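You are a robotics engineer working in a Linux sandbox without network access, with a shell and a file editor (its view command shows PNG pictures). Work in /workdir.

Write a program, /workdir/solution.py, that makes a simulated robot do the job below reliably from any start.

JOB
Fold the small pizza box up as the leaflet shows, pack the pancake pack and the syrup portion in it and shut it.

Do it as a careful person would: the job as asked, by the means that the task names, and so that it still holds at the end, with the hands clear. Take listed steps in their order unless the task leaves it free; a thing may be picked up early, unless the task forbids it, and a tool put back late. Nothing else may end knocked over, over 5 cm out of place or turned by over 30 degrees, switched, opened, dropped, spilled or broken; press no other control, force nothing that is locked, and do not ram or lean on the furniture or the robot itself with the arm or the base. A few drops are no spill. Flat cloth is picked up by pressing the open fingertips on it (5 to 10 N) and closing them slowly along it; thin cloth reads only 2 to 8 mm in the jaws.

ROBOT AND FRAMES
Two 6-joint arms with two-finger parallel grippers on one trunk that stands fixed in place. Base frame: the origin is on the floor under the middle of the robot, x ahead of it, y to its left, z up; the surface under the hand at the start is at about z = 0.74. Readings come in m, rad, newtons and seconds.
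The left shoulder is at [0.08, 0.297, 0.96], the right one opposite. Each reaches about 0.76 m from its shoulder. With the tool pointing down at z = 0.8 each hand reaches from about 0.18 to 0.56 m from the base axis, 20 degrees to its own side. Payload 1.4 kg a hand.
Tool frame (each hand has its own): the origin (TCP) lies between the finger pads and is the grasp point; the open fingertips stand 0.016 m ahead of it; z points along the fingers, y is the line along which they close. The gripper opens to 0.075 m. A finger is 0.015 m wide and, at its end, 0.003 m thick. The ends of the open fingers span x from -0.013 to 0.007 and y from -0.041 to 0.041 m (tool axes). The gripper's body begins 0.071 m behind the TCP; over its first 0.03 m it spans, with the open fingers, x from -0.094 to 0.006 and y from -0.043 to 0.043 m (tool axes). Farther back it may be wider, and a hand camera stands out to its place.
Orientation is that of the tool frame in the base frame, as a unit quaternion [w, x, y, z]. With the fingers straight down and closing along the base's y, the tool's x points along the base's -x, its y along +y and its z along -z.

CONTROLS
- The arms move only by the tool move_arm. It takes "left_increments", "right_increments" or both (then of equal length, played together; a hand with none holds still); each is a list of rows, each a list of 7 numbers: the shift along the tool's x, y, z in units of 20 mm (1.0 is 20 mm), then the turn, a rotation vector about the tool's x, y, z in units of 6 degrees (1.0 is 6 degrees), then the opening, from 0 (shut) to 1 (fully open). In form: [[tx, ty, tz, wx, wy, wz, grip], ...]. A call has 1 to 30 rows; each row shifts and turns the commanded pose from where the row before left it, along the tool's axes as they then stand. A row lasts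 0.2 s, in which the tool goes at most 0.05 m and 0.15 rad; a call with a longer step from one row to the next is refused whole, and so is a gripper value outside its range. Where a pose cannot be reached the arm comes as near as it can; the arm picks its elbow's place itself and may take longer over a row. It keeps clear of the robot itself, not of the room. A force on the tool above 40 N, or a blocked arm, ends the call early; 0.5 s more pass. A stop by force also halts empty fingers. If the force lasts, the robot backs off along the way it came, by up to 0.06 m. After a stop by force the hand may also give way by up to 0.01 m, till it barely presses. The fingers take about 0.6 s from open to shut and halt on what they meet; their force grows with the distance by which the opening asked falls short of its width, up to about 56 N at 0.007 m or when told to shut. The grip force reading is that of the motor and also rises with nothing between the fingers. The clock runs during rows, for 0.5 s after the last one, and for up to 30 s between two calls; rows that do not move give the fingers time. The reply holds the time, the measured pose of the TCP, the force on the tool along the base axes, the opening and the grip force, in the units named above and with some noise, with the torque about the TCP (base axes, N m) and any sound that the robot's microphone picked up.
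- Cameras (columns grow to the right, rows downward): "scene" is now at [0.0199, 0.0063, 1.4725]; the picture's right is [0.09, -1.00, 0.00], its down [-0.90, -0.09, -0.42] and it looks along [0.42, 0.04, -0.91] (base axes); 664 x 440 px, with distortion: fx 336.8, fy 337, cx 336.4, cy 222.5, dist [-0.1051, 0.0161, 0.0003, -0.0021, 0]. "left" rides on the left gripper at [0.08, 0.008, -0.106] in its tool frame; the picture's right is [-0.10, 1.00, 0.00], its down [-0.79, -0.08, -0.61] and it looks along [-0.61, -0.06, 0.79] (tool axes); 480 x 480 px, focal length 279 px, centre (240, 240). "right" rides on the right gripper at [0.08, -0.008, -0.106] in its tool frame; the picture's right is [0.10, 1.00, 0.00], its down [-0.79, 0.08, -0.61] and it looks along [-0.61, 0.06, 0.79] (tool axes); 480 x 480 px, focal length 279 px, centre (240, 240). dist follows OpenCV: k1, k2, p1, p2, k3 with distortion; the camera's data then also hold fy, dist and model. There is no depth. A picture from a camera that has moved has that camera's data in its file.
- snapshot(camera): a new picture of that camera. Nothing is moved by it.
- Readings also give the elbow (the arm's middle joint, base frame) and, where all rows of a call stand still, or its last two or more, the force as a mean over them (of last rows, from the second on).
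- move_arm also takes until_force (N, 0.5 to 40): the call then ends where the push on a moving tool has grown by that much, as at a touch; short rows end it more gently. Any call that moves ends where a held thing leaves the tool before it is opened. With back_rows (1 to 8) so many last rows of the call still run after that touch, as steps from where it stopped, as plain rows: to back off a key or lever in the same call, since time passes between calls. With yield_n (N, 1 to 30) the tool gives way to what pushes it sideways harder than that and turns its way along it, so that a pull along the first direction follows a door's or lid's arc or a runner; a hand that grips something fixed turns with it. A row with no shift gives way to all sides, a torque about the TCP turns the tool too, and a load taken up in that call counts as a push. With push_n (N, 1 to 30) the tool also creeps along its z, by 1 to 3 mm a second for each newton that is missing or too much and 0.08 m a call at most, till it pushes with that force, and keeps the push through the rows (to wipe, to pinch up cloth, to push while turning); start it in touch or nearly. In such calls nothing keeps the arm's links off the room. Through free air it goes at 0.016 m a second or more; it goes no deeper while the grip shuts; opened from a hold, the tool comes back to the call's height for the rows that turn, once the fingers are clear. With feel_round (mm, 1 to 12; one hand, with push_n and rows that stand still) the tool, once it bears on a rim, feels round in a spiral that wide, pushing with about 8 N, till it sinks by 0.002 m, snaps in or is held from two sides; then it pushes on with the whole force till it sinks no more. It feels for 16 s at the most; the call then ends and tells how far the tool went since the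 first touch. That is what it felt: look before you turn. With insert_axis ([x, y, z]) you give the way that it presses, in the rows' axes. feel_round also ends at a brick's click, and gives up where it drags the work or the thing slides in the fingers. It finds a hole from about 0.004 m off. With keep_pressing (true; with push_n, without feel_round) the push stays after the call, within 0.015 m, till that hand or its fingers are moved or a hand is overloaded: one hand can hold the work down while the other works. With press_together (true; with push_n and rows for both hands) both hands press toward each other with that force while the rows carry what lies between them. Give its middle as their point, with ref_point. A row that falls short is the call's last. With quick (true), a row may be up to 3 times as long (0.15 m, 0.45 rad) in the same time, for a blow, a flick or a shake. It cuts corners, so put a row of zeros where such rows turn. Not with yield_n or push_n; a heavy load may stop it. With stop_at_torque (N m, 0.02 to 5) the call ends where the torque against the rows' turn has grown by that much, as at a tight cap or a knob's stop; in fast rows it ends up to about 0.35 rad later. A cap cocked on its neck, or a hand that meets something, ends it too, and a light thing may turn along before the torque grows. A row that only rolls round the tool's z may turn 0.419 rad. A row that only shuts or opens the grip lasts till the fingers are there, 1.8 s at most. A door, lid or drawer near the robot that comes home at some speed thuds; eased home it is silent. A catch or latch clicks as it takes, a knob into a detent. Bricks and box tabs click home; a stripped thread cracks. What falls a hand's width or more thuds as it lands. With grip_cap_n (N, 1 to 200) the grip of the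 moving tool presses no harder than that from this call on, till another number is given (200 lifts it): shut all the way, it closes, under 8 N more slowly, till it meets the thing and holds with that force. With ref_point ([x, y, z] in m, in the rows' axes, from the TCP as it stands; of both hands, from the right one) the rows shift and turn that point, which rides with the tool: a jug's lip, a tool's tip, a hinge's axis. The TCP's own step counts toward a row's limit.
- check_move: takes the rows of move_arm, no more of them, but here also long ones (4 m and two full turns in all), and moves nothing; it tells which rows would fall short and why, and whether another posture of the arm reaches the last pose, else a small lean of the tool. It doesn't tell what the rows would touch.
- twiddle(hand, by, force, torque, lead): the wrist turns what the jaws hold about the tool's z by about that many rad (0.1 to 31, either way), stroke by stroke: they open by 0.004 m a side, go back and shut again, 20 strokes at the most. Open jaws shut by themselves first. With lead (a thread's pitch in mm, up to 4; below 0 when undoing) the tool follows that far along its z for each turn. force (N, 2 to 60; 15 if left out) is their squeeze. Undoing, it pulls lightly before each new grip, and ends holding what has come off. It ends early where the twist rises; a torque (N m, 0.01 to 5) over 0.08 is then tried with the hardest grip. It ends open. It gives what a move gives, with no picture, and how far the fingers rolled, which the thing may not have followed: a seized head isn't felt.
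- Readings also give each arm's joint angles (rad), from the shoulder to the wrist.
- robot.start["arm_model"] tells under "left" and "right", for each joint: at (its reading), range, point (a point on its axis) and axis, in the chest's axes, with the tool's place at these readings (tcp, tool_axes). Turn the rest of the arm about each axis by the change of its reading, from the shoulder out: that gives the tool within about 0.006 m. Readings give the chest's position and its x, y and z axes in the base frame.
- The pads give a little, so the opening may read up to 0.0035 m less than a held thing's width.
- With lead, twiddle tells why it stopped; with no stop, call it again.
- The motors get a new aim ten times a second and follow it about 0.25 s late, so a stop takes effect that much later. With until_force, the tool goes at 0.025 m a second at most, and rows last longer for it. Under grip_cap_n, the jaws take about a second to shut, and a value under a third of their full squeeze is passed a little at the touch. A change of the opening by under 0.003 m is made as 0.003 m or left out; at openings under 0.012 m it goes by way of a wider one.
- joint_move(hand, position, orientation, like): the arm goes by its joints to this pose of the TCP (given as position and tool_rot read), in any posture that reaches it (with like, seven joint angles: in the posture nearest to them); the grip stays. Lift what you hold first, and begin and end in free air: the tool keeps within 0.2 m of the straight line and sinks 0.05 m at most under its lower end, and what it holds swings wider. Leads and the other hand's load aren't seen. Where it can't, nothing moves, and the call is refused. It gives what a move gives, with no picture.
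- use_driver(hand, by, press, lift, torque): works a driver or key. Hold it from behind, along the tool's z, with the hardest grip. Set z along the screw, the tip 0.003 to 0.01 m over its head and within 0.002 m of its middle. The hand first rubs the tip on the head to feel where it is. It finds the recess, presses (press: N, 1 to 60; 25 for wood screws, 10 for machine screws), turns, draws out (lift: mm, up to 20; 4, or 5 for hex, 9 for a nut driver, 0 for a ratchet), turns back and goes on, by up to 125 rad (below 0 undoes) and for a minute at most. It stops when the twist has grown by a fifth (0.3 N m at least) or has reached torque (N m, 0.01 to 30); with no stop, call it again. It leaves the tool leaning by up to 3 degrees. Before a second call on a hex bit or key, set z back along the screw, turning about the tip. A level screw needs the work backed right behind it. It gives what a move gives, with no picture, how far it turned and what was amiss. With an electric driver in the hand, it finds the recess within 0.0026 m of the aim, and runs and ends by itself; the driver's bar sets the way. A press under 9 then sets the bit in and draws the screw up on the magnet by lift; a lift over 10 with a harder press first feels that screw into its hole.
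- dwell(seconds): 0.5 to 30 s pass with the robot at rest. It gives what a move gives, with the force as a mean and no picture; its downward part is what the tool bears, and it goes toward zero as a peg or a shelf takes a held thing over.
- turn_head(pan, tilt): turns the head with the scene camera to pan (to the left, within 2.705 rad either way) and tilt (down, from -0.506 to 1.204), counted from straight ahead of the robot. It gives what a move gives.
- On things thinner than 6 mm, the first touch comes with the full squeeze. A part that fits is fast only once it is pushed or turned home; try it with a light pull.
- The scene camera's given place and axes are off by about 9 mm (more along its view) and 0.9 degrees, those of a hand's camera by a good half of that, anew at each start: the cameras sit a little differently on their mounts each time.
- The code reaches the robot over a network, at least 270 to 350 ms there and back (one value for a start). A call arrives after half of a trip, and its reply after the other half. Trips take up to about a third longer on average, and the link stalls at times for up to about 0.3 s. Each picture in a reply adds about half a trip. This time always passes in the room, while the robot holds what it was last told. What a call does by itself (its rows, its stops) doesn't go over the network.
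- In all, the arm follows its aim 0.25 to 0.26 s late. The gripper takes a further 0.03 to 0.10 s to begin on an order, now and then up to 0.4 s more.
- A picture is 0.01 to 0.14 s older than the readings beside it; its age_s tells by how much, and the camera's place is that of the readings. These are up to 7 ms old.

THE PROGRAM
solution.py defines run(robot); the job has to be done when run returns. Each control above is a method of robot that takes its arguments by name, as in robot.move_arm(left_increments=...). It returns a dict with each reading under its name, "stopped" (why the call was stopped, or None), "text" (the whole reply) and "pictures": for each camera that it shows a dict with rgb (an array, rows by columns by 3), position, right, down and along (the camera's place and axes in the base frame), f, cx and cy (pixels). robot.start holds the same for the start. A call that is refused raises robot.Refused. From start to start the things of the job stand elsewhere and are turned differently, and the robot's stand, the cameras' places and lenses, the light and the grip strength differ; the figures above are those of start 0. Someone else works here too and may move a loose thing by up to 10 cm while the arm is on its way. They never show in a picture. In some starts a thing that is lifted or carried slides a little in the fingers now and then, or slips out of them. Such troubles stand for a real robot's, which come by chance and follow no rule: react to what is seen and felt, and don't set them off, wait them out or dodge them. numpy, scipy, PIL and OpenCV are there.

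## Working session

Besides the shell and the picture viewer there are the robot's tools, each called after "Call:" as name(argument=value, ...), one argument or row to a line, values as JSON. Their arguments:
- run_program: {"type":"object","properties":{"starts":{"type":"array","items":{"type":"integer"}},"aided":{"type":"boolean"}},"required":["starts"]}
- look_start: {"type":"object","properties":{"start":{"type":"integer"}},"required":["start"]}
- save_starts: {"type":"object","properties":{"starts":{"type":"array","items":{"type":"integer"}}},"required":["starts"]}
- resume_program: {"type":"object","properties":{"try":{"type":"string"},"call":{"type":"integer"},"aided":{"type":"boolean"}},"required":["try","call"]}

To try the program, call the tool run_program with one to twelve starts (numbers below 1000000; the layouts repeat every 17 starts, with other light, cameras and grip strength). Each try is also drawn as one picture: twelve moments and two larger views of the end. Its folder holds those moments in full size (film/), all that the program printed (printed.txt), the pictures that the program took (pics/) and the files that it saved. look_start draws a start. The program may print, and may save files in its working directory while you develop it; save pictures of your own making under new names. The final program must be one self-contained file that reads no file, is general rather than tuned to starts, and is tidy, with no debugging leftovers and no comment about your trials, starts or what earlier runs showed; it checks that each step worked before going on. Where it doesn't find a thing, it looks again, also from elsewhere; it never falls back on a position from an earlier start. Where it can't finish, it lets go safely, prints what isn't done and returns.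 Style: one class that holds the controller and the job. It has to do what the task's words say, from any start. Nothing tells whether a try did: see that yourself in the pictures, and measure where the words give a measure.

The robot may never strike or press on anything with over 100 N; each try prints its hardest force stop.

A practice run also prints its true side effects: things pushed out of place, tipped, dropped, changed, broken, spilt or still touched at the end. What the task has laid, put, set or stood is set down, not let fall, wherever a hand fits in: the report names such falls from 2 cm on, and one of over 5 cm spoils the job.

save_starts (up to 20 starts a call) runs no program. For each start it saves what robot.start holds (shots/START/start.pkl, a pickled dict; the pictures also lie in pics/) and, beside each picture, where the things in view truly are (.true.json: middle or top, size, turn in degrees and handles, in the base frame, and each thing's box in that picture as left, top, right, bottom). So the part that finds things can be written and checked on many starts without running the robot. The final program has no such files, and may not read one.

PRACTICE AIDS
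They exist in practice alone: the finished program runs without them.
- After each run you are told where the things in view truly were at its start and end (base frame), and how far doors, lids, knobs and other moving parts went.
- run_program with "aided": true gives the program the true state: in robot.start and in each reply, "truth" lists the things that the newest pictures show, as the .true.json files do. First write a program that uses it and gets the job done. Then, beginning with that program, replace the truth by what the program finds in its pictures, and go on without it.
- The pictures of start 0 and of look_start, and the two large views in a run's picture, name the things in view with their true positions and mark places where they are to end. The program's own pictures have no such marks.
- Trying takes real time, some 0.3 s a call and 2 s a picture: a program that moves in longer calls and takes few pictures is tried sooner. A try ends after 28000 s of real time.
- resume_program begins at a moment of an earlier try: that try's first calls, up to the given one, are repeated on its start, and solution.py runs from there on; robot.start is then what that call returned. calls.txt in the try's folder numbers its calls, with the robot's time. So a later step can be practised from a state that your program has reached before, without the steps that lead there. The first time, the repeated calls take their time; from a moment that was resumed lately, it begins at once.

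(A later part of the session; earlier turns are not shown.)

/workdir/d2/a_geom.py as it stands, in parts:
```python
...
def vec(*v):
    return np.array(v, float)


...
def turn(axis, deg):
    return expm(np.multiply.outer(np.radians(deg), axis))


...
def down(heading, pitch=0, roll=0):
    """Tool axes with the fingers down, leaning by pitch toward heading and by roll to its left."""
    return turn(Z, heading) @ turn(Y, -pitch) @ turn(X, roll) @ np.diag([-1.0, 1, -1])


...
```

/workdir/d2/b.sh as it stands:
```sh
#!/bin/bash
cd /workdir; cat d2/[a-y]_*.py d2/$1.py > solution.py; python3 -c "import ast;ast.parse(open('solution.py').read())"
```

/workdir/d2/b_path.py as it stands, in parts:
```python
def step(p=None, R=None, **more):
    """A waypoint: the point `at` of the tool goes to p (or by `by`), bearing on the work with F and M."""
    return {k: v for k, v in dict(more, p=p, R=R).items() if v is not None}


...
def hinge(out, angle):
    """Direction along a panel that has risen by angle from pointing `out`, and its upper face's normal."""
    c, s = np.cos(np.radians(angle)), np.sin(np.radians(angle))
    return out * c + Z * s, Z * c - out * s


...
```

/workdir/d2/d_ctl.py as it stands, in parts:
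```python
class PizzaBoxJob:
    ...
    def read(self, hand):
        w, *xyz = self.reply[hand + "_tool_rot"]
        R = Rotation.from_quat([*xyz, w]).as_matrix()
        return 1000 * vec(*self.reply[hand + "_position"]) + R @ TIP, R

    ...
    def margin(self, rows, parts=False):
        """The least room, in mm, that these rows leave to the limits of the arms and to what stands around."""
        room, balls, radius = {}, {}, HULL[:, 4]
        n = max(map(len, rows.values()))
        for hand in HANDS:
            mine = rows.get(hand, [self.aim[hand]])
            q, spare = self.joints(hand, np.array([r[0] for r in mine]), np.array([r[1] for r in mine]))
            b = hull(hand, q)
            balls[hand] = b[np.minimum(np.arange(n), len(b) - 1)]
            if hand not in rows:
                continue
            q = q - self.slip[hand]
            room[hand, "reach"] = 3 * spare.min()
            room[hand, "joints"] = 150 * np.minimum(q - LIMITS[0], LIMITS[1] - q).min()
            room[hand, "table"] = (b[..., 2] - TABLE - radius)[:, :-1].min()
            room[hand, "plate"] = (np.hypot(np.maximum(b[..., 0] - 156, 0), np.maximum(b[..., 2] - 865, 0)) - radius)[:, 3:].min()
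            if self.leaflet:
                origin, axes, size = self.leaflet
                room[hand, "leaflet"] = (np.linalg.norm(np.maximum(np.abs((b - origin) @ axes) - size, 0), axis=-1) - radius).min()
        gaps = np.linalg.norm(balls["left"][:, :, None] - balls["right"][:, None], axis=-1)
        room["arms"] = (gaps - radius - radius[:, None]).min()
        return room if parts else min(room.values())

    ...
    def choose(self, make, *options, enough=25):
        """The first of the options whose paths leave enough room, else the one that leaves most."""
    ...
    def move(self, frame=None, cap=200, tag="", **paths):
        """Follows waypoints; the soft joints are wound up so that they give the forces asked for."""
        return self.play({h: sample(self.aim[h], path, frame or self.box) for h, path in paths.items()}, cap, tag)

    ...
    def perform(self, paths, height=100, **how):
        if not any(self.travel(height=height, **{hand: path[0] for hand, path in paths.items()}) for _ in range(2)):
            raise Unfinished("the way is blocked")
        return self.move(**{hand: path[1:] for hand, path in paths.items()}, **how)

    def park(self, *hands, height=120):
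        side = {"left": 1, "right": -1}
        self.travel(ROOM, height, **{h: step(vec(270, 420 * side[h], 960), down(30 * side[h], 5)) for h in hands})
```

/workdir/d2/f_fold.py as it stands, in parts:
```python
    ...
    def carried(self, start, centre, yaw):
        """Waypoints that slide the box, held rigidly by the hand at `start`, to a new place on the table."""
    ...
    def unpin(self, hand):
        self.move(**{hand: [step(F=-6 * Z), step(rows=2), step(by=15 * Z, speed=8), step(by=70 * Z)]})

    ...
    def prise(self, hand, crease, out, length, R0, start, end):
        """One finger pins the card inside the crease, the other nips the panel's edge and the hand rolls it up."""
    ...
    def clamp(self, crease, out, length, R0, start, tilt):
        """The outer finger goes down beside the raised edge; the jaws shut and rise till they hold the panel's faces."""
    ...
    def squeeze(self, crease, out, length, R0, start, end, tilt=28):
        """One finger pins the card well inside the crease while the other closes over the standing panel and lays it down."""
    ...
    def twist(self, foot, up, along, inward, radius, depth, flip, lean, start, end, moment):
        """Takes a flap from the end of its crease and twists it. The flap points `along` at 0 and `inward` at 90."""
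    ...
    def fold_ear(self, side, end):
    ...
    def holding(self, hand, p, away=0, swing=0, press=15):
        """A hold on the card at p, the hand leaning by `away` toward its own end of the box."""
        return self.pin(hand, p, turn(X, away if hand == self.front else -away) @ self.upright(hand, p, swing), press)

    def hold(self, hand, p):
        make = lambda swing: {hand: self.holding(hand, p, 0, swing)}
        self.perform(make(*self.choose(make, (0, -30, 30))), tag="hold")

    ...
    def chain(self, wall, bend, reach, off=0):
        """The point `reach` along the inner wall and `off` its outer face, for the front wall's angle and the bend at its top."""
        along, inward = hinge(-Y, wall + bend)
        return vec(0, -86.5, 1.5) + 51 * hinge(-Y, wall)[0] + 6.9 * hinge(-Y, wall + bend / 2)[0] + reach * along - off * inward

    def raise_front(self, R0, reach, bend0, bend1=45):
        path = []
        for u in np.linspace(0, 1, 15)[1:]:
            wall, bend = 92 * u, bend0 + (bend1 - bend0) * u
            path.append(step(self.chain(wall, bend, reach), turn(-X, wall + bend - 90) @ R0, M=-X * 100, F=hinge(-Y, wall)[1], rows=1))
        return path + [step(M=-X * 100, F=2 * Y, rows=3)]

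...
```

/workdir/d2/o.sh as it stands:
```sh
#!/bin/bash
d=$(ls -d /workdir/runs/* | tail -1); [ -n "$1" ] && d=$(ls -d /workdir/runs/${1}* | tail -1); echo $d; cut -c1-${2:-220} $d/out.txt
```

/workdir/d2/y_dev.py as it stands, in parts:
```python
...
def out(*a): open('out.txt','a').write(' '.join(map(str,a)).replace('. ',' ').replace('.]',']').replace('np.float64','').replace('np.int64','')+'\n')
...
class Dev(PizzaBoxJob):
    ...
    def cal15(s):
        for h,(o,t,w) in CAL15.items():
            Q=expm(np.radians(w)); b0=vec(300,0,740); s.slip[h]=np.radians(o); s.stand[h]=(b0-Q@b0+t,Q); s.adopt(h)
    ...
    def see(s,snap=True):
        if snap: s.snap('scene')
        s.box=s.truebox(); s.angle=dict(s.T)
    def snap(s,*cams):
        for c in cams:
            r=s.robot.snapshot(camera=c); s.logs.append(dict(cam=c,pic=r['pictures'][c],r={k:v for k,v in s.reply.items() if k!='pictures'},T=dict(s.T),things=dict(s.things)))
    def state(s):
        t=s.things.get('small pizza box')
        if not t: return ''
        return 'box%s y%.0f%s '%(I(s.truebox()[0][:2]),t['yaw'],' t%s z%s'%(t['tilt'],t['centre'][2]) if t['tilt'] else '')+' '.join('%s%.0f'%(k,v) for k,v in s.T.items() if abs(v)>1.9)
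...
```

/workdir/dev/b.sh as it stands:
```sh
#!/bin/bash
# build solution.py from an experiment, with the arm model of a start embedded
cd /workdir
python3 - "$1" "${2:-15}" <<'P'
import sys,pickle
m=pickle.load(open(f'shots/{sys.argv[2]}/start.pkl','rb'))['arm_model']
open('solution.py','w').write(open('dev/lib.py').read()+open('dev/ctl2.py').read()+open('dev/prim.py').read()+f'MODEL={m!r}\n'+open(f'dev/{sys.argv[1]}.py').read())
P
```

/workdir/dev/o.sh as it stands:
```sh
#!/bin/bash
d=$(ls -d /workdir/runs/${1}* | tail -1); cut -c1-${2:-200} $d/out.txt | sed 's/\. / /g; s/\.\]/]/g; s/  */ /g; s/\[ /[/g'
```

Call:
resume_program(
  try="024_start15",
  call=44,
  aided=true,
)

```text
start 15: the program ran to its end; ended at 262 s after 24 calls; force stops 0; side effects: none; picture: runs/034_start15/film.png
truly, at the start (base frame, m): small pizza box middle [0.366, 0.077, 0.741], turned -177.0 degrees; pancake pack middle [0.451, 0.386, 0.751], turned 76.0 degrees; small pizza box inside top [0.366, 0.075, 0.743], turned -177.0 degrees; syrup portion middle [0.339, -0.407, 0.749], turned 131.0 degrees; small pizza box lid flap middle [0.384, -0.244, 0.741], turned to 0.0 degrees (shut 90.0, open 0.0); small pizza box right lid wing middle [0.282, -0.151, 0.741], turned to 0.0 degrees (shut 90.0, open 0.0); small pizza box inner wall middle [0.356, 0.246, 0.741], turned to -0.0 degrees (shut 90.0, open 0.0); small pizza box wall top middle [0.358, 0.218, 0.741], turned to -0.0 degrees (shut 90.0, open 0.0); small pizza box lid middle [0.378, -0.142, 0.741], turned to 0.0 degrees (shut 90.0, open 0.0); small pizza box right front ear middle [0.252, 0.183, 0.741], turned to -0.0 degrees (shut 90.0, open 0.0); small pizza box front wall middle [0.359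, 0.189, 0.741], turned to -0.0 degrees (shut 90.0, open 0.0); small pizza box left lid wing middle [0.475, -0.14, 0.741], turned to 0.0 degrees (shut 90.0, open 0.0)
truly, at the end (base frame, m): small pizza box middle [0.39, 0.057, 0.741], turned 165.0 degrees; pancake pack middle [0.451, 0.386, 0.751], turned 76.0 degrees; small pizza box inside top [0.39, 0.055, 0.743], turned 165.0 degrees; syrup portion middle [0.339, -0.407, 0.749], turned 131.0 degrees; small pizza box left side middle [0.473, 0.035, 0.767], turned to 80.3 degrees (shut 90.0, open 0.0); small pizza box left back ear middle [0.445, -0.073, 0.767], turned to -0.4 degrees (shut 90.0, open 0.0); small pizza box left front ear middle [0.501, 0.144, 0.767], turned to -0.4 degrees (shut 90.0, open 0.0); small pizza box back wall middle [0.362, -0.052, 0.741], turned to -0.0 degrees (shut 90.0, open 0.0); small pizza box front wall middle [0.418, 0.165, 0.742], turned to 0.1 degrees (shut 90.0, open 0.0); small pizza box right side middle [0.306, 0.079, 0.767], turned to 77.8 degrees (shut 90.0, open 0.0); small pizza box wall top middle [0.425, 0.193, 0.742], turned to -0.1 degrees (shut 90.0, open 0.0); small pizza box right back ear middle [0.277, -0.03, 0.766], turned to -0.6 degrees (shut 90.0, open 0.0); small pizza box right front ear middle [0.334, 0.187, 0.766], turned to -0.6 degrees (shut 90.0, open 0.0); small pizza box inner wall middle [0.433, 0.221, 0.742], turned to -0.0 degrees (shut 90.0, open 0.0); small pizza box left lid wing middle [0.428, -0.183, 0.742], turned to 0.5 degrees (shut 90.0, open 0.0); small pizza box lid middle [0.335, -0.156, 0.741], turned to 0.0 degrees (shut 90.0, open 0.0)
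truly, parts that move: small pizza box lid flap turns from 90 (shut) to 0 (open) degrees: 0 at the start, 0 to 0 on the way, 0 at the end; small pizza box right lid wing turns from 90 (shut) to 0 (open) degrees: 0 at the start, 0 to 0 on the way, 0 at the end; small pizza box inner wall turns from 90 (shut) to 0 (open) degrees: -0 at the start, -0 to -0 on the way, -0 at the end; small pizza box wall top turns from 90 (shut) to 0 (open) degrees: -0 at the start, -0.1 to -0 on the way, -0.1 at the end; small pizza box lid turns from 90 (shut) to 0 (open) degrees: 0 at the start, -0.1 to 0 on the way, 0 at the end; small pizza box right front ear turns from 90 (shut) to 0 (open) degrees: -0 at the start, -5.1 to -0 on the way, -0.6 at the end; small pizza box front wall turns from 90 (shut) to 0 (open) degrees: -0 at the start, -0 to 0.2 on the way, 0.1 at the end; small pizza box left lid wing turns from 90 (shut) to 0 (open) degrees: 0 at the start, 0 to 0.5 on the way, 0.5 at the end
```

```bash
cd /workdir; d2/o.sh
```

```text
/workdir/runs/034_start15
box[348 97] y162 LS77 RS74
grip[5] r[90 30 35] e[0 0 3] F[0 -1 0] w2/58 | box[347 98] y162 LS77 RS73 
shift[6] r[35 63 35] e[1 -3 3] F[-2 1 -2] w2/58 | box[389 56] y166 t1 z0.742 LS77 RS74 
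open[7] r[35 67 90] e[1 1 -2] F[1 0 0] w40/0 | box[389 56] y166 LS77 RS74 
  # choose ((63.22950008361538), (0, 20))
plant[10] r[67 4 3] e[2 4 1] F[0 -1 -21] w75/0 | box[389 56] y166 LS77 RS74 
press[11] r[52 1 16] e[0 1 2] F[-1 -1 -18] w56/0 | box[388 57] y166 LS77 RS104 
press[12] r[46 -1 14] e[3 -1 3] F[-1 -2 -18] w38/0 | box[388 57] y166 LS77 RS132 
press[13] r[54 2 10] e[12 2 3] F[0 2 -19] w29/4 r[0 -4 -1] | box[388 57] y166 LS77 RB-5 RS137 RF-5 
ease[15] r[67 1 66] e[2 1 -2] F[0 0 0] w75/0 | box[391 56] y165 LS77 RS78 
box[391 56] y165 LS77 RS78
  # choose ((63.10251621772727), (0, 20))
plant[18] r[-67 5 4] e[-2 5 2] F[1 1 -20] w75/0 | box[391 56] y165 LS77 RS78 
press[19] r[-51 8 16] e[1 8 2] F[-1 -1 -21] w55/0 | box[391 56] y165 LS108 RS78 
press[20] r[-47 10 13] e[-3 10 2] F[-2 -1 -17] w36/4 r[3 2 -1] | box[391 56] y165 LS136 LF-3 RS78 
press[21] r[-55 8 9] e[-13 8 3] F[0 -1 -18] w29/4 r[2 4 -1] | box[391 56] y165 LS137 LF-6 RS78 
ease[23] r[-67 2 64] e[-2 2 -4] F[0 0 2] w75/0 | box[390 57] y165 LS80 RS78 
box[390 57] y165 LS80 RS78
```

```bash
cd /workdir; cat > d2/e7.py <<'E'
def experiment(j):
    j.cal15(); j.unsure={'left','right'}; j.see(); h='right'; out(j.state())
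    for sg,name,top,n in ((1,'RS',140,1),(1,'RS',140,4),(-1,'LS',140,0),(-1,'LS',140,0),(-1,'LS',140,0),(-1,'LS',140,0)):
        u=X*sg
        parts=lambda y,lean:j.squeeze(vec(81.5*sg,y,0),u,51,down(-90,lean),j.angle[name],top)
        p,c,e=parts(0,20)
        j.perform({h:p})
        j.move(cap=20,tag='press',**{h:c})
        for k in range(n): j.reply=j.robot.dwell(seconds=30)
        j.move(tag='ease',**{h:e}); j.see(False)
    j.reply=j.robot.dwell(seconds=30); j.see(); out(j.state())
E
d2/b.sh e7; cat runs/034_start15/calls.txt | tail -3
```

```text
66 257.2 s snapshot
67 261.4 s move_arm
68 261.8 s snapshot
```

Call:
resume_program(
  try="034_start15",
  call=68,
  aided=true,
)

```text
start 15: the program ran to its end; ended at 539 s after 34 calls; force stops 0; side effects: none; picture: runs/035_start15/film.png
truly, at the start (base frame, m): small pizza box middle [0.366, 0.077, 0.741], turned -177.0 degrees; pancake pack middle [0.451, 0.386, 0.751], turned 76.0 degrees; small pizza box inside top [0.366, 0.075, 0.743], turned -177.0 degrees; syrup portion middle [0.339, -0.407, 0.749], turned 131.0 degrees; small pizza box lid flap middle [0.384, -0.244, 0.741], turned to 0.0 degrees (shut 90.0, open 0.0); small pizza box right lid wing middle [0.282, -0.151, 0.741], turned to 0.0 degrees (shut 90.0, open 0.0); small pizza box inner wall middle [0.356, 0.246, 0.741], turned to -0.0 degrees (shut 90.0, open 0.0); small pizza box wall top middle [0.358, 0.218, 0.741], turned to -0.0 degrees (shut 90.0, open 0.0); small pizza box lid middle [0.378, -0.142, 0.741], turned to 0.0 degrees (shut 90.0, open 0.0); small pizza box right front ear middle [0.252, 0.183, 0.741], turned to -0.0 degrees (shut 90.0, open 0.0); small pizza box front wall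 middle [0.359, 0.189, 0.741], turned to -0.0 degrees (shut 90.0, open 0.0); small pizza box left lid wing middle [0.475, -0.14, 0.741], turned to 0.0 degrees (shut 90.0, open 0.0)
truly, at the end (base frame, m): small pizza box middle [0.39, 0.056, 0.741], turned 165.0 degrees; pancake pack middle [0.451, 0.386, 0.751], turned 76.0 degrees; small pizza box inside top [0.39, 0.055, 0.743], turned 165.0 degrees; syrup portion middle [0.339, -0.407, 0.749], turned 131.0 degrees; small pizza box left side middle [0.473, 0.035, 0.767], turned to 80.3 degrees (shut 90.0, open 0.0); small pizza box left back ear middle [0.445, -0.074, 0.767], turned to -1.1 degrees (shut 90.0, open 0.0); small pizza box left front ear middle [0.502, 0.143, 0.767], turned to -1.1 degrees (shut 90.0, open 0.0); small pizza box back wall middle [0.362, -0.052, 0.742], turned to 0.1 degrees (shut 90.0, open 0.0); small pizza box right side middle [0.306, 0.078, 0.767], turned to 77.6 degrees (shut 90.0, open 0.0); small pizza box front wall middle [0.419, 0.165, 0.742], turned to 0.3 degrees (shut 90.0, open 0.0); small pizza box wall top middle [0.426, 0.193, 0.742], turned to -0.1 degrees (shut 90.0, open 0.0); small pizza box right back ear middle [0.278, -0.03, 0.766], turned to -0.5 degrees (shut 90.0, open 0.0); small pizza box right front ear middle [0.334, 0.187, 0.766], turned to -0.5 degrees (shut 90.0, open 0.0); small pizza box inner wall middle [0.433, 0.22, 0.742], turned to -0.0 degrees (shut 90.0, open 0.0); small pizza box left lid wing middle [0.428, -0.184, 0.742], turned to 0.4 degrees (shut 90.0, open 0.0); small pizza box lid middle [0.335, -0.156, 0.742], turned to -0.1 degrees (shut 90.0, open 0.0)
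truly, parts that move: small pizza box lid flap turns from 90 (shut) to 0 (open) degrees: 0 at the start, 0 to 0 on the way, 0 at the end; small pizza box right lid wing turns from 90 (shut) to 0 (open) degrees: 0 at the start, 0 to 0 on the way, 0 at the end; small pizza box inner wall turns from 90 (shut) to 0 (open) degrees: -0 at the start, -0 to -0 on the way, -0 at the end; small pizza box wall top turns from 90 (shut) to 0 (open) degrees: -0 at the start, -0.1 to -0 on the way, -0.1 at the end; small pizza box lid turns from 90 (shut) to 0 (open) degrees: 0 at the start, -0.1 to 0 on the way, -0.1 at the end; small pizza box right front ear turns from 90 (shut) to 0 (open) degrees: -0 at the start, -5.1 to -0 on the way, -0.5 at the end; small pizza box front wall turns from 90 (shut) to 0 (open) degrees: -0 at the start, -0 to 0.3 on the way, 0.3 at the end; small pizza box left lid wing turns from 90 (shut) to 0 (open) degrees: 0 at the start, 0 to 0.5 on the way, 0.4 at the end
```

```bash
cd /workdir; d2/o.sh
```

```text
/workdir/runs/035_start15
box[390 57] y165 LS80 RS78
press[6] r[46 -2 14] e[1 -2 3] F[-1 0 -19] w39/0 | box[390 57] y165 LS80 RS129 
ease[8] r[68 0 64] e[3 0 -4] F[-1 -1 1] w75/0 | box[390 57] y165 LS80 RS78 
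press[11] r[45 -1 14] e[1 -1 2] F[-2 -1 -18] w37/0 | box[389 57] y165 LS80 RS131 
ease[16] r[66 0 67] e[1 0 -1] F[0 0 0] w75/0 | box[390 57] y165 LS80 RS78 
press[19] r[-45 9 13] e[0 9 2] F[0 -1 -20] w39/1 | box[390 56] y165 LS135 RS78 
ease[20] r[-67 1 64] e[-2 1 -4] F[0 0 0] w75/0 | box[390 56] y165 LS80 RS78 
press[23] r[-45 9 13] e[0 9 2] F[0 -1 -20] w39/1 | box[391 56] y165 LS136 LB-3 LF-3 RS78 
ease[24] r[-67 1 65] e[-2 1 -3] F[1 1 0] w75/0 | box[390 56] y165 LS80 RS78 
press[27] r[-44 8 13] e[0 8 1] F[1 1 -21] w39/1 | box[391 56] y165 LS135 RS78 
ease[28] r[-66 2 65] e[-1 2 -3] F[-2 -4 0] w75/0 | box[390 56] y165 LS80 RS78 
press[31] r[-45 10 13] e[-1 10 1] F[-1 0 -20] w38/1 | box[390 56] y165 LS136 LB-3 LF-3 RS78 
ease[32] r[-66 2 66] e[-1 2 -2] F[-2 -1 1] w75/0 | box[390 56] y165 LS80 RS78 
box[390 56] y165 LS80 RS78
```

```bash
cd /workdir; sed -n 1,60p dev/vis.py; ls runs/008*/pics | head -50 | tr '\n' ' '; python3 - <<'E'
import cv2,numpy as np
a=cv2.imread('/workdir/runs/031_start15/pics/175_right.png'); b=cv2.imread('/workdir/runs/031_start15/pics/169_left.png')
cv2.imwrite('/workdir/tmp/a.png',np.hstack([cv2.resize(a[0:280,160:480],None,fx=2.3,fy=2.3,interpolation=cv2.INTER_CUBIC),cv2.resize(b[20:300,60:330],None,fx=2.3,fy=2.3,interpolation=cv2.INTER_CUBIC)]))
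E
```

```text
# ---- model of the blank, mm, box frame
def _mir(p): return [(-x,y) for x,y in p][::-1]
def _sym(p): return p+_mir(p)
_ear=[(84.5,83.2),(130.5,83.2),(130.5,123),(120,142),(84.5,142)]
_fear=[(x,-y) for x,y in _ear][::-1]
_side=[(81.5,-83.2),(132.5,-83.2),(132.5,83.2),(81.5,83.2)]
_wing=[(77.2,144),(88,147.5),(98,155),(109,170),(119.5,192),(119.5,277),(77.2,293)]
PANELS={ # name: parent, hinge point, hinge axis, outline (counter-clockwise)
 'B':(None,None,None,_sym([(81.5,-86.5),(81.5,86.5)])),
 'RS':('B',(81.5,0),(0,-1),_side),'LS':('B',(-81.5,0),(0,1),_mir(_side)),
 'RF':('RS',(0,-83.2),(-1,0),_fear),'LF':('LS',(0,-83.2),(-1,0),_mir(_fear)),
 'RB':('RS',(0,83.2),(1,0),_ear),'LB':('LS',(0,83.2),(1,0),_mir(_ear)),
 'FW':('B',(0,-86.5),(-1,0),_sym([(82.5,-137.5),(82.5,-86.5)])),
 'WT':('FW',(0,-137.5),(-1,0),_sym([(78.5,-144.4),(78.5,-137.5)])),
 'IW':('WT',(0,-144.4),(-1,0),_sym([(27,-193),(28,-196),(60,-196),(61.5,-193),(75.5,-193),(78.5,-144.4)])),
 'BW':('B',(0,86.5),(1,0),_sym([(81.5,86.5),(81.5,137.6)])),
 'LID':('BW',(0,137.6),(1,0),_sym([(77.2,137.6),(77.2,300.7)])),
 'RW':('LID',(77.2,0),(0,-1),_wing),'LW':('LID',(-77.2,0),(0,1),_mir(_wing)),
 'FL':('LID',(0,300.7),(1,0),_sym([(71,300.7),(60,343)]))}
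def panel_frames(angles):
    F={}
    for n,(par,pt,ax,_) in PANELS.items():
        if par is None: F[n]=(np.eye(3),np.zeros(3)); continue
        Q=rot(A([*ax,0.])*np.radians(angles.get(n,0))); p=A([*pt,1.5]); R,t=F[par]
        F[n]=(R@Q,t+R@(p-Q@p))
    return F
def flat_outline(step=5):
    im=np.zeros((600*2,300*2),np.uint8)
    for n,v in PANELS.items(): cv2.fillPoly(im,[np.round((A(v[3])+[150,220])*2*16).astype(np.int32)],1,shift=4)
    P=[];N=[]
    for n,v in PANELS.items():
        o=A(v[3],float)
        for a,b in zip(o,np.roll(o,-1,0)):
            L=np.linalg.norm(b-a); k=int(L//step)
            for i in range(k):
                p=a+(b-a)*(i+.5)/k; nn=A([b[1]-a[1],a[0]-b[0]])/L
                if all(im[int(q[1]*2+440),int(q[0]*2+300)]==0 for q in (p+nn*2,p+nn*5)): P.append(p);N.append(nn)
    return A(P),A(N)
FLAT=flat_outline()
def chroma(rgb):
    f=cv2.GaussianBlur(rgb.astype(np.float32),(0,0),0.7)
    return (f[...,0]-f[...,2])/(f.sum(2)+30), f.mean(2)
def proj(cam,X):
    z=np.maximum(X[...,2],1e-3); x=X[...,0]/z; y=X[...,1]/z
    if 'dist' in cam:
        k1,k2,p1,p2,k3=cam['dist']; r=np.minimum(x*x+y*y,2.5); d=1+r*(k1+r*(k2+r*k3))
        x,y=x*d+2*p1*x*y+p2*(r+2*x*x),y*d+p1*(r+2*y*y)+2*p2*x*y
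    return np.stack([cam['f']*x+cam['cx']-.5,cam.get('fy',cam['f'])*y+cam['cy']-.5],-1)
def campose(cam):
    u,_,v=np.linalg.svd(A([cam['right'],cam['down'],cam['along']]).T); return A(cam['position']),u@v
def samp(im,uv): return cv2.remap(im,uv[...,0].astype(np.float32),uv[...,1].astype(np.float32),cv2.INTER_LINEAR,borderMode=cv2.BORDER_CONSTANT,borderValue=np.nan)
def fit_flat(cam,p,R,sig=(15,0.06),spans=(40,25,15,8,4,3,3)):
    "camera pose (p mm,R) in the box frame"
    ch,lum=chroma(cam['rgb']); card=ch>0.12; ref=np.median(lum[card]) if card.any() else 100
    dark=cv2.dilate((lum<0.45*ref).astype(np.uint8),np.ones((5,5))); dark=cv2.dilate(cv2.erode((lum<0.45*ref).astype(np.uint8),np.ones((7,7))),np.ones((13,13)))
    ch=np.where(dark>0,np.nan,ch).astype(np.float32)
    P2,N2=FLAT; p0,R0=p.copy(),R.copy()
    for span in spans:
        facing=((p[:2]-P2)*N2).sum(1)>0
        X=np.c_[P2,np.where(facing,0.5,3)]; T=np.c_[-N2[:,1],N2[:,0],0*N2[:,0]]
000_left.json 000_left.png 000_right.json 000_right.png 000_scene.json 000_scene.png 003_left.json 003_left.png 006_left.json 006_left.png 008_left.json 008_left.png 010_left.json 010_left.png 013_left.json 013_left.png 015_left.json 015_left.png 017_left.json 017_left.png 020_left.json 020_left.png 022_left.json 022_left.png 024_left.json 024_left.png 027_left.json 027_left.png 029_left.json 029_left.png 031_left.json 031_left.png 034_left.json 034_left.png 036_left.json 036_left.png 038_left.json 038_left.png 041_left.json 041_left.png 043_left.json 043_left.png 045_left.json 045_left.png 048_left.json 048_left.png 050_left.json 050_left.png 052_left.json 052_left.png 
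```

View /workdir/tmp/a.png

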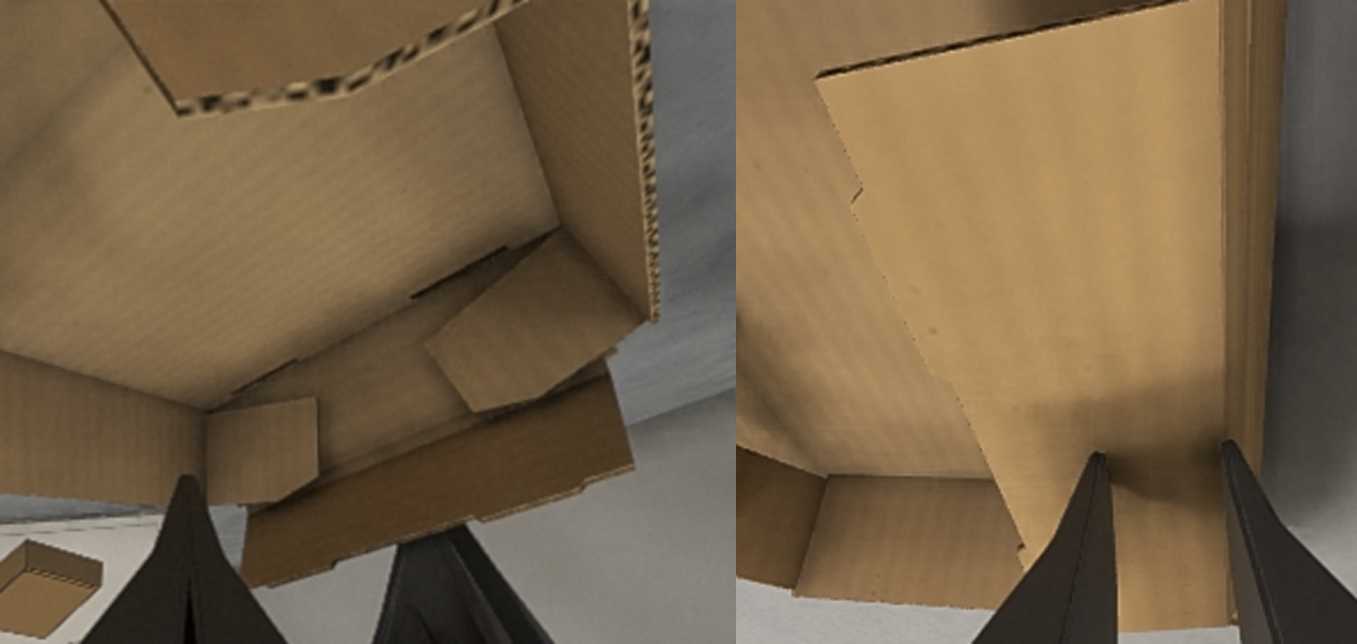

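```bash
cd /workdir; cat > d2/e8.py <<'E'
def experiment(j):
    j.cal15(); j.unsure={'left','right'}; j.see(); h='right'
    R0=down(-90,25); o=vec(81.5,30,0); a=j.angle['RS']; g=step(o+1.5*Z+31*hinge(X,a)[0],turn(np.cross(X,Z),a-90)@R0)
    j.perform({h:[step(g['p']+60*hinge(X,a)[0],g['R'],width=40),dict(g,speed=15),step(width=0,rows=5)]},tag='grip')
    j.move(tag='shift',**{h:j.carried(g,(390,50),172)+[step(rows=2)]})
    j.move(tag='open',**{h:[step(width=40,rows=3),step(by=60*Z)]}); j.see()
    j.hold('right',vec(0,120,3))
    for side in (1,-1): j.see(False); j.fold_ear(side,-1)
    j.unpin('right'); j.hold('left',vec(0,-110,3)); j.see()
    for side in (1,-1):
        j.see(False); name='RB' if side>0 else 'LB'; hand='right'
        up, inward = hinge(side * X, min(84, j.angle[name[0] + "S"] + 3))
        foot = vec(81.5 * side, 83.2, 1.5) + 24 * up
        parts = lambda top, lean, flip: j.twist(foot, up, Y, inward, 38, 25, flip, lean, j.angle[name], top, 60)
        take, fold, leave = parts(*j.choose(lambda *o: {hand: sum(parts(*o), [])}, (128, 115, 105, 85, 65), (0, 15, -15), (1, -1), enough=12))
        j.perform({hand: take + fold}, height=80, tag="twist"); j.move(tag="leave", **{hand: leave})
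    j.unpin('left'); j.park('right'); j.see(); out(j.state())
    h='left'; o=vec(0,-141,0); u=-Y; R0=down(180,15)
    for k in range(4):
        a=max(0,j.angle['IW']+j.angle['WT'])
        if a>17: break
        plant,roll,leave=j.prise(h,o,u,52,R0,a,min(62,2*a+40))
        j.perform({h:plant},height=40 if k else 100); j.move(cap=14,tag='roll',**{h:roll}); j.move(tag='free',**{h:leave}); j.see(False)
    path,r=j.clamp(o,u,52,R0,a,30)
    up=j.raise_front(R0,r-3.4,60,25)
    j.perform({'right':j.holding('right',vec(0,72,3),25,0,18)},tag='hold'); j.see(False)
    j.perform({h:path},height=40,tag='clamp')
    j.move(tag='up',**{h:up[:7]}); j.move(tag='up',**{h:up[7:]}); j.snap('scene')
    j.move(tag='back',**{h:[step(j.chain(60,30,r-3.4),R0,rows=6),step(width=50,rows=3),step(by=45*Z)]}); j.see(False)
    j.unpin('right'); j.see(); out(j.state())
E
d2/b.sh e8
```

```text
(no output)
```

Call:
resume_program(
  try="034_start15",
  call=68,
  aided=true,
)

```text
start 15: the program ran to its end; ended at 337 s after 28 calls; force stops 0; side effects: pancake box front is still touched; picture: runs/036_start15/film.png
truly, at the start (base frame, m): small pizza box middle [0.366, 0.077, 0.741], turned -177.0 degrees; pancake pack middle [0.451, 0.386, 0.751], turned 76.0 degrees; small pizza box inside top [0.366, 0.075, 0.743], turned -177.0 degrees; syrup portion middle [0.339, -0.407, 0.749], turned 131.0 degrees; small pizza box lid flap middle [0.384, -0.244, 0.741], turned to 0.0 degrees (shut 90.0, open 0.0); small pizza box right lid wing middle [0.282, -0.151, 0.741], turned to 0.0 degrees (shut 90.0, open 0.0); small pizza box inner wall middle [0.356, 0.246, 0.741], turned to -0.0 degrees (shut 90.0, open 0.0); small pizza box wall top middle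 [0.358, 0.218, 0.741], turned to -0.0 degrees (shut 90.0, open 0.0); small pizza box lid middle [0.378, -0.142, 0.741], turned to 0.0 degrees (shut 90.0, open 0.0); small pizza box right front ear middle [0.252, 0.183, 0.741], turned to -0.0 degrees (shut 90.0, open 0.0); small pizza box front wall middle [0.359, 0.189, 0.741], turned to -0.0 degrees (shut 90.0, open 0.0); small pizza box left lid wing middle [0.475, -0.14, 0.741], turned to 0.0 degrees (shut 90.0, open 0.0)
truly, at the end (base frame, m): small pizza box middle [0.39, 0.054, 0.741], turned 172.0 degrees; pancake pack middle [0.451, 0.386, 0.751], turned 76.0 degrees; small pizza box front wall middle [0.405, 0.166, 0.741], turned to -0.0 degrees (shut 90.0, open 0.0); small pizza box wall top middle [0.41, 0.194, 0.741], turned to 0.1 degrees (shut 90.0, open 0.0); small pizza box right front ear middle [0.344, 0.153, 0.772], turned to 75.0 degrees (shut 90.0, open 0.0); small pizza box inner wall middle [0.414, 0.222, 0.742], turned to -0.0 degrees (shut 90.0, open 0.0); small pizza box left front ear middle [0.461, 0.139, 0.771], turned to 69.8 degrees (shut 90.0, open 0.0); small pizza box right back ear middle [0.287, -0.044, 0.766], turned to -0.6 degrees (shut 90.0, open 0.0); small pizza box right side middle [0.304, 0.067, 0.767], turned to 78.0 degrees (shut 90.0, open 0.0); small pizza box back wall middle [0.374, -0.057, 0.742], turned to -0.0 degrees (shut 90.0, open 0.0); small pizza box left side middle [0.474, 0.042, 0.767], turned to 80.5 degrees (shut 90.0, open 0.0); small pizza box right lid wing middle [0.262, -0.152, 0.742], turned to 0.1 degrees (shut 90.0, open 0.0); small pizza box lid middle [0.358, -0.163, 0.741], turned to 0.0 degrees (shut 90.0, open 0.0); small pizza box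 left back ear middle [0.459, -0.068, 0.767], turned to -0.4 degrees (shut 90.0, open 0.0); small pizza box left lid wing middle [0.454, -0.18, 0.742], turned to 0.5 degrees (shut 90.0, open 0.0); leaflet middle [0.764, 0.061, 0.873], turned -78.0 degrees
truly, parts that move: small pizza box lid flap turns from 90 (shut) to 0 (open) degrees: 0 at the start, 0 to 0 on the way, 0 at the end; small pizza box right lid wing turns from 90 (shut) to 0 (open) degrees: 0 at the start, 0 to 0.1 on the way, 0.1 at the end; small pizza box inner wall turns from 90 (shut) to 0 (open) degrees: -0 at the start, -0 to -0 on the way, -0 at the end; small pizza box wall top turns from 90 (shut) to 0 (open) degrees: -0 at the start, -0.1 to 0.1 on the way, 0.1 at the end; small pizza box lid turns from 90 (shut) to 0 (open) degrees: 0 at the start, 0 to 0.2 on the way, 0 at the end; small pizza box right front ear turns from 90 (shut) to 0 (open) degrees: -0 at the start, -0.6 to 139.2 on the way, 75 at the end; small pizza box front wall turns from 90 (shut) to 0 (open) degrees: -0 at the start, -0 to 0.1 on the way, -0 at the end; small pizza box left lid wing turns from 90 (shut) to 0 (open) degrees: 0 at the start, 0 to 0.5 on the way, 0.5 at the end
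```

```bash
cd /workdir; d2/o.sh; tail -1 runs/036*/calls.txt
```

```text
/workdir/runs/036_start15
grip[5] r[88 29 35] e[0 -1 3] F[1 0 -1] w2/58 | box[389 57] y165 LS80 RS77 
shift[6] r[84 42 35] e[2 -5 3] F[-1 0 -2] w2/57 | box[388 55] y172 t1 z0.742 LS80 RS78 
open[7] r[84 49 90] e[2 2 -2] F[0 -1 2] w40/0 | box[388 55] y172 LS80 RS78 
  # choose ((72.9803693089774), (0,))
hold[10] r[0 122 3] e[0 2 0] F[0 0 -16] | box[388 55] y172 LS80 RS78 
  # choose ((12.958057015210457), (140, 0, -1))
twist[15] l[58 -51 32] e[-4 3 2] F[0 -1 -1] w2/58 | box[389 54] y172 LS80 RS79 RF139 
leave[16] l[56 -88 69] e[1 -1 -2] F[1 0 1] w26/0 | box[389 54] y172 LS80 RS78 RF75 
  # choose ((28.93605685000034), (128, 0, -1))
twist[19] l[-56 -61 31] e[-1 -1 2] F[-1 1 0] w2/58 | box[390 54] y172 LS83 LF129 RS78 RF75 
leave[20] l[-52 -91 67] e[1 1 -3] F[-3 1 0] w26/0 | box[390 54] y172 LS80 LF70 RS78 RF75 
  # choose ((77.07814184796518), (0,))
hold[23] l[5 -108 0] e[5 2 -3] F[0 0 -11] | box[390 54] y172 LS80 LF70 RS78 RF75 
  # choose ((14.759255693829177), (85, -15, -1))
  tight {'arms': 9}
travel[25] r[85 111 80] e[-6 1 17] F[0 -1 -1] w36/0 r[-3 0 -4] | box[390 54] y172 LS80 LF70 RS78 RF75 [('right hand out of reach, ', 'row 13 (row 13: the arm would meet the other arm; short by 0.006 m and')]
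  tight {'arms': 5}
  tight {'arms': 4}
travel[28] r[88 112 90] e[-4 2 26] F[0 -1 0] w36/0 r[-2 0 -3] | box[390 54] y172 LS80 LF70 RS78 RF75 [('right hand out of reach, ', 'row 2 (row 2: the arm would meet the other arm; short by 0.01 m and 0.')]
UNFINISHED the way is blocked
96 337.0 s move_arm
```

```bash
cd /workdir; sed -i 's/room\["arms"\] = (gaps - radius - radius\[:, None\]).min()/room["arms"] = (gaps - radius - radius[:, None]).min() - 12/' d2/d_ctl.py
python3 - <<'E'
s=open('d2/e8.py').read()
a=s.index("    R0=down(-90,25)"); b=s.index("    for side in (1,-1):\n")
s=s[:a]+"    j.unpin('right'); j.perform({'left':j.holding('left',vec(0,-170,3),15,0,12)},tag='hold'); j.see()\n"+s[b:]
s=s.replace("for side in (1,-1):\n        j.see(False); name='RB' if side>0 else 'LB'; hand='right'","for side in (1,1,-1,-1):\n        j.see(False); name='RB' if side>0 else 'LB'; hand='right'\n        if j.angle[name]>66: continue").replace("(128, 115, 105, 85, 65)","(135, 125, 105, 85, 65)")
open('d2/e8.py','w').write(s)
E
d2/b.sh e8
```

```text
(no output)
```

Call:
resume_program(
  try="036_start15",
  call=88,
  aided=true,
)

```text
start 15: the program ran to its end; ended at 473 s after 48 calls; force stops 0; side effects: none; picture: runs/037_start15/film.png
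truly, at the start (base frame, m): small pizza box middle [0.366, 0.077, 0.741], turned -177.0 degrees; pancake pack middle [0.451, 0.386, 0.751], turned 76.0 degrees; small pizza box inside top [0.366, 0.075, 0.743], turned -177.0 degrees; syrup portion middle [0.339, -0.407, 0.749], turned 131.0 degrees; small pizza box lid flap middle [0.384, -0.244, 0.741], turned to 0.0 degrees (shut 90.0, open 0.0); small pizza box right lid wing middle [0.282, -0.151, 0.741], turned to 0.0 degrees (shut 90.0, open 0.0); small pizza box inner wall middle [0.356, 0.246, 0.741], turned to -0.0 degrees (shut 90.0, open 0.0); small pizza box wall top middle [0.358, 0.218, 0.741], turned to -0.0 degrees (shut 90.0, open 0.0); small pizza box lid middle [0.378, -0.142, 0.741], turned to 0.0 degrees (shut 90.0, open 0.0); small pizza box right front ear middle [0.252, 0.183, 0.741], turned to -0.0 degrees (shut 90.0, open 0.0); small pizza box front wall middle [0.359, 0.189, 0.741], turned to -0.0 degrees (shut 90.0, open 0.0); small pizza box left lid wing middle [0.475, -0.14, 0.741], turned to 0.0 degrees (shut 90.0, open 0.0)
truly, at the end (base frame, m): small pizza box middle [0.393, 0.055, 0.741], turned 175.0 degrees; pancake pack middle [0.451, 0.386, 0.751], turned 76.0 degrees; small pizza box inside top [0.393, 0.053, 0.743], turned 175.0 degrees; syrup portion middle [0.339, -0.407, 0.749], turned 131.0 degrees; small pizza box right back ear middle [0.321, -0.032, 0.774], turned to 70.6 degrees (shut 90.0, open 0.0); small pizza box left back ear middle [0.448, -0.043, 0.774], turned to 71.9 degrees (shut 90.0, open 0.0); small pizza box inner wall middle [0.405, 0.193, 0.804], turned to 18.9 degrees (shut 90.0, open 0.0); small pizza box back wall middle [0.383, -0.057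, 0.742], turned to 0.1 degrees (shut 90.0, open 0.0); small pizza box wall top middle [0.404, 0.18, 0.779], turned to 1.3 degrees (shut 90.0, open 0.0); small pizza box right front ear middle [0.338, 0.151, 0.775], turned to 75.0 degrees (shut 90.0, open 0.0); small pizza box right side middle [0.303, 0.062, 0.766], turned to 71.1 degrees (shut 90.0, open 0.0); small pizza box front wall middle [0.402, 0.159, 0.759], turned to 43.7 degrees (shut 90.0, open 0.0); small pizza box left front ear middle [0.464, 0.142, 0.774], turned to 69.7 degrees (shut 90.0, open 0.0); small pizza box left side middle [0.482, 0.047, 0.766], turned to 71.9 degrees (shut 90.0, open 0.0); small pizza box lid middle [0.374, -0.164, 0.742], turned to -0.1 degrees (shut 90.0, open 0.0); small pizza box right lid wing middle [0.277, -0.159, 0.742], turned to 0.1 degrees (shut 90.0, open 0.0)
truly, parts that move: small pizza box lid flap turns from 90 (shut) to 0 (open) degrees: 0 at the start, 0 to 0.1 on the way, 0.1 at the end; small pizza box right lid wing turns from 90 (shut) to 0 (open) degrees: 0 at the start, 0 to 0.1 on the way, 0.1 at the end; small pizza box inner wall turns from 90 (shut) to 0 (open) degrees: -0 at the start, -0.5 to 38.8 on the way, 18.9 at the end; small pizza box wall top turns from 90 (shut) to 0 (open) degrees: -0 at the start, -0.8 to 11.7 on the way, 1.3 at the end; small pizza box lid turns from 90 (shut) to 0 (open) degrees: 0 at the start, -0.4 to 0.4 on the way, -0.1 at the end; small pizza box right front ear turns from 90 (shut) to 0 (open) degrees: -0 at the start, -0.6 to 139.2 on the way, 75 at the end; small pizza box front wall turns from 90 (shut) to 0 (open) degrees: -0 at the start, -3 to 87.6 on the way, 43.7 at the end; small pizza box left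 lid wing turns from 90 (shut) to 0 (open) degrees: 0 at the start, 0 to 0.5 on the way, 0.4 at the end
```

```bash
cd /workdir; d2/o.sh; tail -1 runs/037*/calls.txt
```

```text
/workdir/runs/037_start15
hold[6] l[5 -172 -1] e[5 -2 -4] F[1 -1 -8] | box[386 51] y172 LF70 LS80 RF75 RS78 
  # choose ((15.652390952150608), (85, -15, -1))
twist[11] r[42 92 37] e[-6 6 6] F[-1 -4 -5] w2/57 | box[395 50] y175 t1 z0.743 LF70 RB80 LS80 RF75 RS69 
leave[12] r[70 103 64] e[0 3 -2] F[1 -1 1] w26/0 | box[394 51] y175 LF70 RB41 LS80 RF75 RS70 
  # choose ((41.71452357973857), (135, 0, 1))
twist[14] r[63 55 33] e[0 -1 1] F[0 0 1] w2/58 | box[394 51] y175 t1 z0.743 LF70 RB135 FW-3 LS80 RF75 RS71 
leave[15] r[64 90 72] e[-1 1 -2] F[0 1 1] w26/0 | box[394 51] y175 LF70 RB71 LS80 RF75 RS72 
  # choose ((19.582284912138736), (135, 15, 1))
twist[18] r[-60 50 32] e[-3 -7 4] F[4 4 -3] w2/58 | box[393 51] y175 t1 z0.742 LF70 RB71 LB134 FW-2 LS84 RF75 RS72 
leave[19] r[-40 91 65] e[1 1 -4] F[2 1 1] w26/0 | box[393 51] y175 LF70 RB71 LB73 LS81 RF75 RS72 
box[394 51] y175 LF70 RB71 LB73 LS81 RF75 RS72
roll[25] l[5 -151 8] e[5 3 -10] F[1 -1 -8] w28/0 | box[394 56] y175 LF69 RB71 LB72 LS81 RF75 RS72 
free[26] l[1 -166 14] e[1 -1 -2] F[0 1 1] w75/0 | box[394 55] y175 LF69 RB71 LB72 LS81 RF75 RS72 
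roll[29] l[5 -152 8] e[5 2 -11] F[0 1 -10] w28/0 | box[394 59] y175 LF69 RB71 LB72 LS81 RF74 RS72 
free[30] l[2 -166 15] e[2 -2 -1] F[1 0 1] w75/0 | box[393 57] y175 LF69 RB71 LB72 LS81 RF74 RS72 
roll[33] l[6 -162 14] e[6 -8 -4] F[-1 5 -10] w45/10 | box[393 58] y175 LF68 RB71 LB72 LS81 WT10 RF74 IW24 RS72 
free[34] l[1 -166 14] e[1 -1 -2] F[0 0 1] w75/0 | box[393 54] y175 LF66 RB71 LB72 LS80 RF74 IW5 RS72 
roll[37] l[6 -160 16] e[6 -8 -5] F[-1 4 -11] w44/11 | box[392 55] y175 LF66 RB71 LB72 LS80 WT8 RF74 IW38 RS72 
free[38] l[2 -166 13] e[2 -2 -2] F[-1 0 1] w75/0 | box[392 53] y175 LF66 RB71 LB72 LS80 RF74 IW14 RS72 
hold[40] r[2 79 2] e[2 7 -1] F[0 -2 -20] | box[393 54] y175 LF66 RB71 LB72 LS80 RF74 IW14 RS72 
clamp[42] l[-1 -167 41] e[-1 -2 -3] F[0 0 0] w2/58 | box[393 54] y175 LF66 RB71 LB72 FW7 LS80 WT12 RF74 IW39 RS72 
up[43] l[-2 -130 91] e[-2 -4 0] F[-3 3 0] w2/58 | box[392 54] y175 t4 z0.747 BW4 LF69 RB71 LB72 FW36 LS77 WT12 RF74 IW37 RS72 
up[44] l[-2 -64 102] e[-2 -2 1] F[-1 3 1] w2/58 | box[392 54] y175 t2 z0.745 BW2 LF89 RB71 LB72 FW88 LS72 WT5 RF89 IW23 RS71 
back[46] l[0 -115 142] e[0 -1 -1] F[0 -1 1] w50/0 | box[392 54] y175 LF70 RB71 LB72 FW44 LS72 RF75 IW19 RS71 
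box[393 55] y175 LF70 RB71 LB72 FW44 LS72 RF75 IW19 RS71
136 472.5 s snapshot
```

```bash
cd /workdir; cat > d2/e9.py <<'E'
def experiment(j):
    j.cal15(); j.unsure={'left','right'}; j.see()
    h='left'; R0=down(180,15)
    j.perform({'right':j.holding('right',vec(0,72,3),25,0,18)},tag='hold'); j.see(False)
    inner=np.sign(R0[:,1]@Y)*Y/2; W=56; w0=j.angle['FW']; b0=j.angle['IW']+j.angle['WT']; r=34
    start=j.chain(w0,b0,r,18)
    path=[step(start+vec(0,-15,45),turn(X,25)@R0,width=W,at=inner*W),step(start,at=inner*W,speed=15)]
    for u in np.linspace(0,1,8):
        wall,bend=w0+(88-w0)*u,b0+(50-b0)*u
        path.append(step(j.chain(wall,bend,r,4),at=inner*W,F=2*u*hinge(-Y,wall+bend)[1],rows=1))
    j.perform({h:path},tag='push')
    for bend in range(60,151,10):
        along,inward=hinge(-Y,88+bend)
        tip=vec(0,-86.5,1.5)+51*hinge(-Y,88)[0]+6.9*hinge(-Y,88+np.interp(bend,(60,150),(15,50)))[0]+(r-4)*along-2*inward
        tilt=np.interp(bend,(90,150),(25,8)); w=W if bend<125 else 46
        j.move(tag='b%d'%bend,**{h:[step(tip,turn(X,tilt)@R0,at=inner*w,width=w,F=4*inward-Z,rows=2)]})
    j.snap('left','right')
    j.move(tag='pinch',cap=15,**{h:[step(vec(0,-81,28),R0,width=16,F=-2*Z,rows=6),step(F=-2*Z,rows=3)]})
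    j.move(tag='pinch',cap=25,**{h:[step(vec(0,-83,22),R0,width=0,F=-4*Z,rows=4),step(F=-4*Z,rows=3)]})
    j.snap('left','right')
    j.move(tag='down',cap=25,**{h:[step(vec(0,-83,16),R0,F=-10*Z,rows=6),step(F=-10*Z,rows=3)]})
    j.move(tag='off',**{h:[step(width=30,rows=3),step(by=70*Z)]})
    j.unpin('right'); j.snap('left','right'); j.see(); out(j.state())
E
d2/b.sh e9
```

```text
(no output)
```

Call:
resume_program(
  try="037_start15",
  call=136,
  aided=true,
)

```text
start 15: the program ran to its end; ended at 517 s after 31 calls; force stops 0; side effects: pancake box inner is still touched; picture: runs/038_start15/film.png
truly, at the start (base frame, m): small pizza box middle [0.366, 0.077, 0.741], turned -177.0 degrees; pancake pack middle [0.451, 0.386, 0.751], turned 76.0 degrees; small pizza box inside top [0.366, 0.075, 0.743], turned -177.0 degrees; syrup portion middle [0.339, -0.407, 0.749], turned 131.0 degrees; small pizza box lid flap middle [0.384, -0.244, 0.741], turned to 0.0 degrees (shut 90.0, open 0.0); small pizza box right lid wing middle [0.282, -0.151, 0.741], turned to 0.0 degrees (shut 90.0, open 0.0); small pizza box inner wall middle [0.356, 0.246, 0.741], turned to -0.0 degrees (shut 90.0, open 0.0); small pizza box wall top middle [0.358, 0.218, 0.741], turned to -0.0 degrees (shut 90.0, open 0.0); small pizza box lid middle [0.378, -0.142, 0.741], turned to 0.0 degrees (shut 90.0, open 0.0); small pizza box right front ear middle [0.252, 0.183, 0.741], turned to -0.0 degrees (shut 90.0, open 0.0); small pizza box front wall middle [0.359, 0.189, 0.741], turned to -0.0 degrees (shut 90.0, open 0.0); small pizza box left lid wing middle [0.475, -0.14, 0.741], turned to 0.0 degrees (shut 90.0, open 0.0)
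truly, at the end (base frame, m): small pizza box middle [0.394, 0.055, 0.741], turned 175.0 degrees; pancake pack middle [0.451, 0.386, 0.751], turned 76.0 degrees; small pizza box inside top [0.393, 0.053, 0.743], turned 175.0 degrees; syrup portion middle [0.339, -0.407, 0.749], turned 131.0 degrees; small pizza box inner wall middle [0.4, 0.131, 0.814], turned to 53.0 degrees (shut 90.0, open 0.0); small pizza box wall top middle [0.402, 0.15, 0.795], turned to 9.7 degrees (shut 90.0, open 0.0); small pizza box front wall middle [0.402, 0.146, 0.767], turned to 79.8 degrees (shut 90.0, open 0.0); small pizza box right back ear middle [0.325, -0.032, 0.772], turned to 70.6 degrees (shut 90.0, open 0.0); small pizza box right front ear middle [0.343, 0.145, 0.773], turned to 86.9 degrees (shut 90.0, open 0.0); small pizza box left front ear middle [0.459, 0.134, 0.772], turned to 86.9 degrees (shut 90.0, open 0.0); small pizza box left back ear middle [0.445, -0.042, 0.772], turned to 71.9 degrees (shut 90.0, open 0.0); small pizza box back wall middle [0.384, -0.057, 0.742], turned to 0.2 degrees (shut 90.0, open 0.0); small pizza box right side middle [0.307, 0.063, 0.767], turned to 78.0 degrees (shut 90.0, open 0.0); small pizza box left side middle [0.48, 0.048, 0.767], turned to 78.2 degrees (shut 90.0, open 0.0); small pizza box lid middle [0.374, -0.163, 0.742], turned to -0.2 degrees (shut 90.0, open 0.0); small pizza box right lid wing middle [0.277, -0.158, 0.742], turned to 0.1 degrees (shut 90.0, open 0.0)
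truly, parts that move: small pizza box lid flap turns from 90 (shut) to 0 (open) degrees: 0 at the start, 0 to 0.1 on the way, 0.1 at the end; small pizza box right lid wing turns from 90 (shut) to 0 (open) degrees: 0 at the start, 0 to 0.1 on the way, 0.1 at the end; small pizza box inner wall turns from 90 (shut) to 0 (open) degrees: -0 at the start, -0.5 to 68.5 on the way, 53 at the end; small pizza box wall top turns from 90 (shut) to 0 (open) degrees: -0 at the start, -0.8 to 17.6 on the way, 9.7 at the end; small pizza box lid turns from 90 (shut) to 0 (open) degrees: 0 at the start, -0.4 to 0.4 on the way, -0.2 at the end; small pizza box right front ear turns from 90 (shut) to 0 (open) degrees: -0 at the start, -0 to 115.1 on the way, 86.9 at the end; small pizza box front wall turns from 90 (shut) to 0 (open) degrees: -0 at the start, -3 to 95.7 on the way, 79.8 at the end; small pizza box left lid wing turns from 90 (shut) to 0 (open) degrees: 0 at the start, 0 to 0.5 on the way, 0.4 at the end
```

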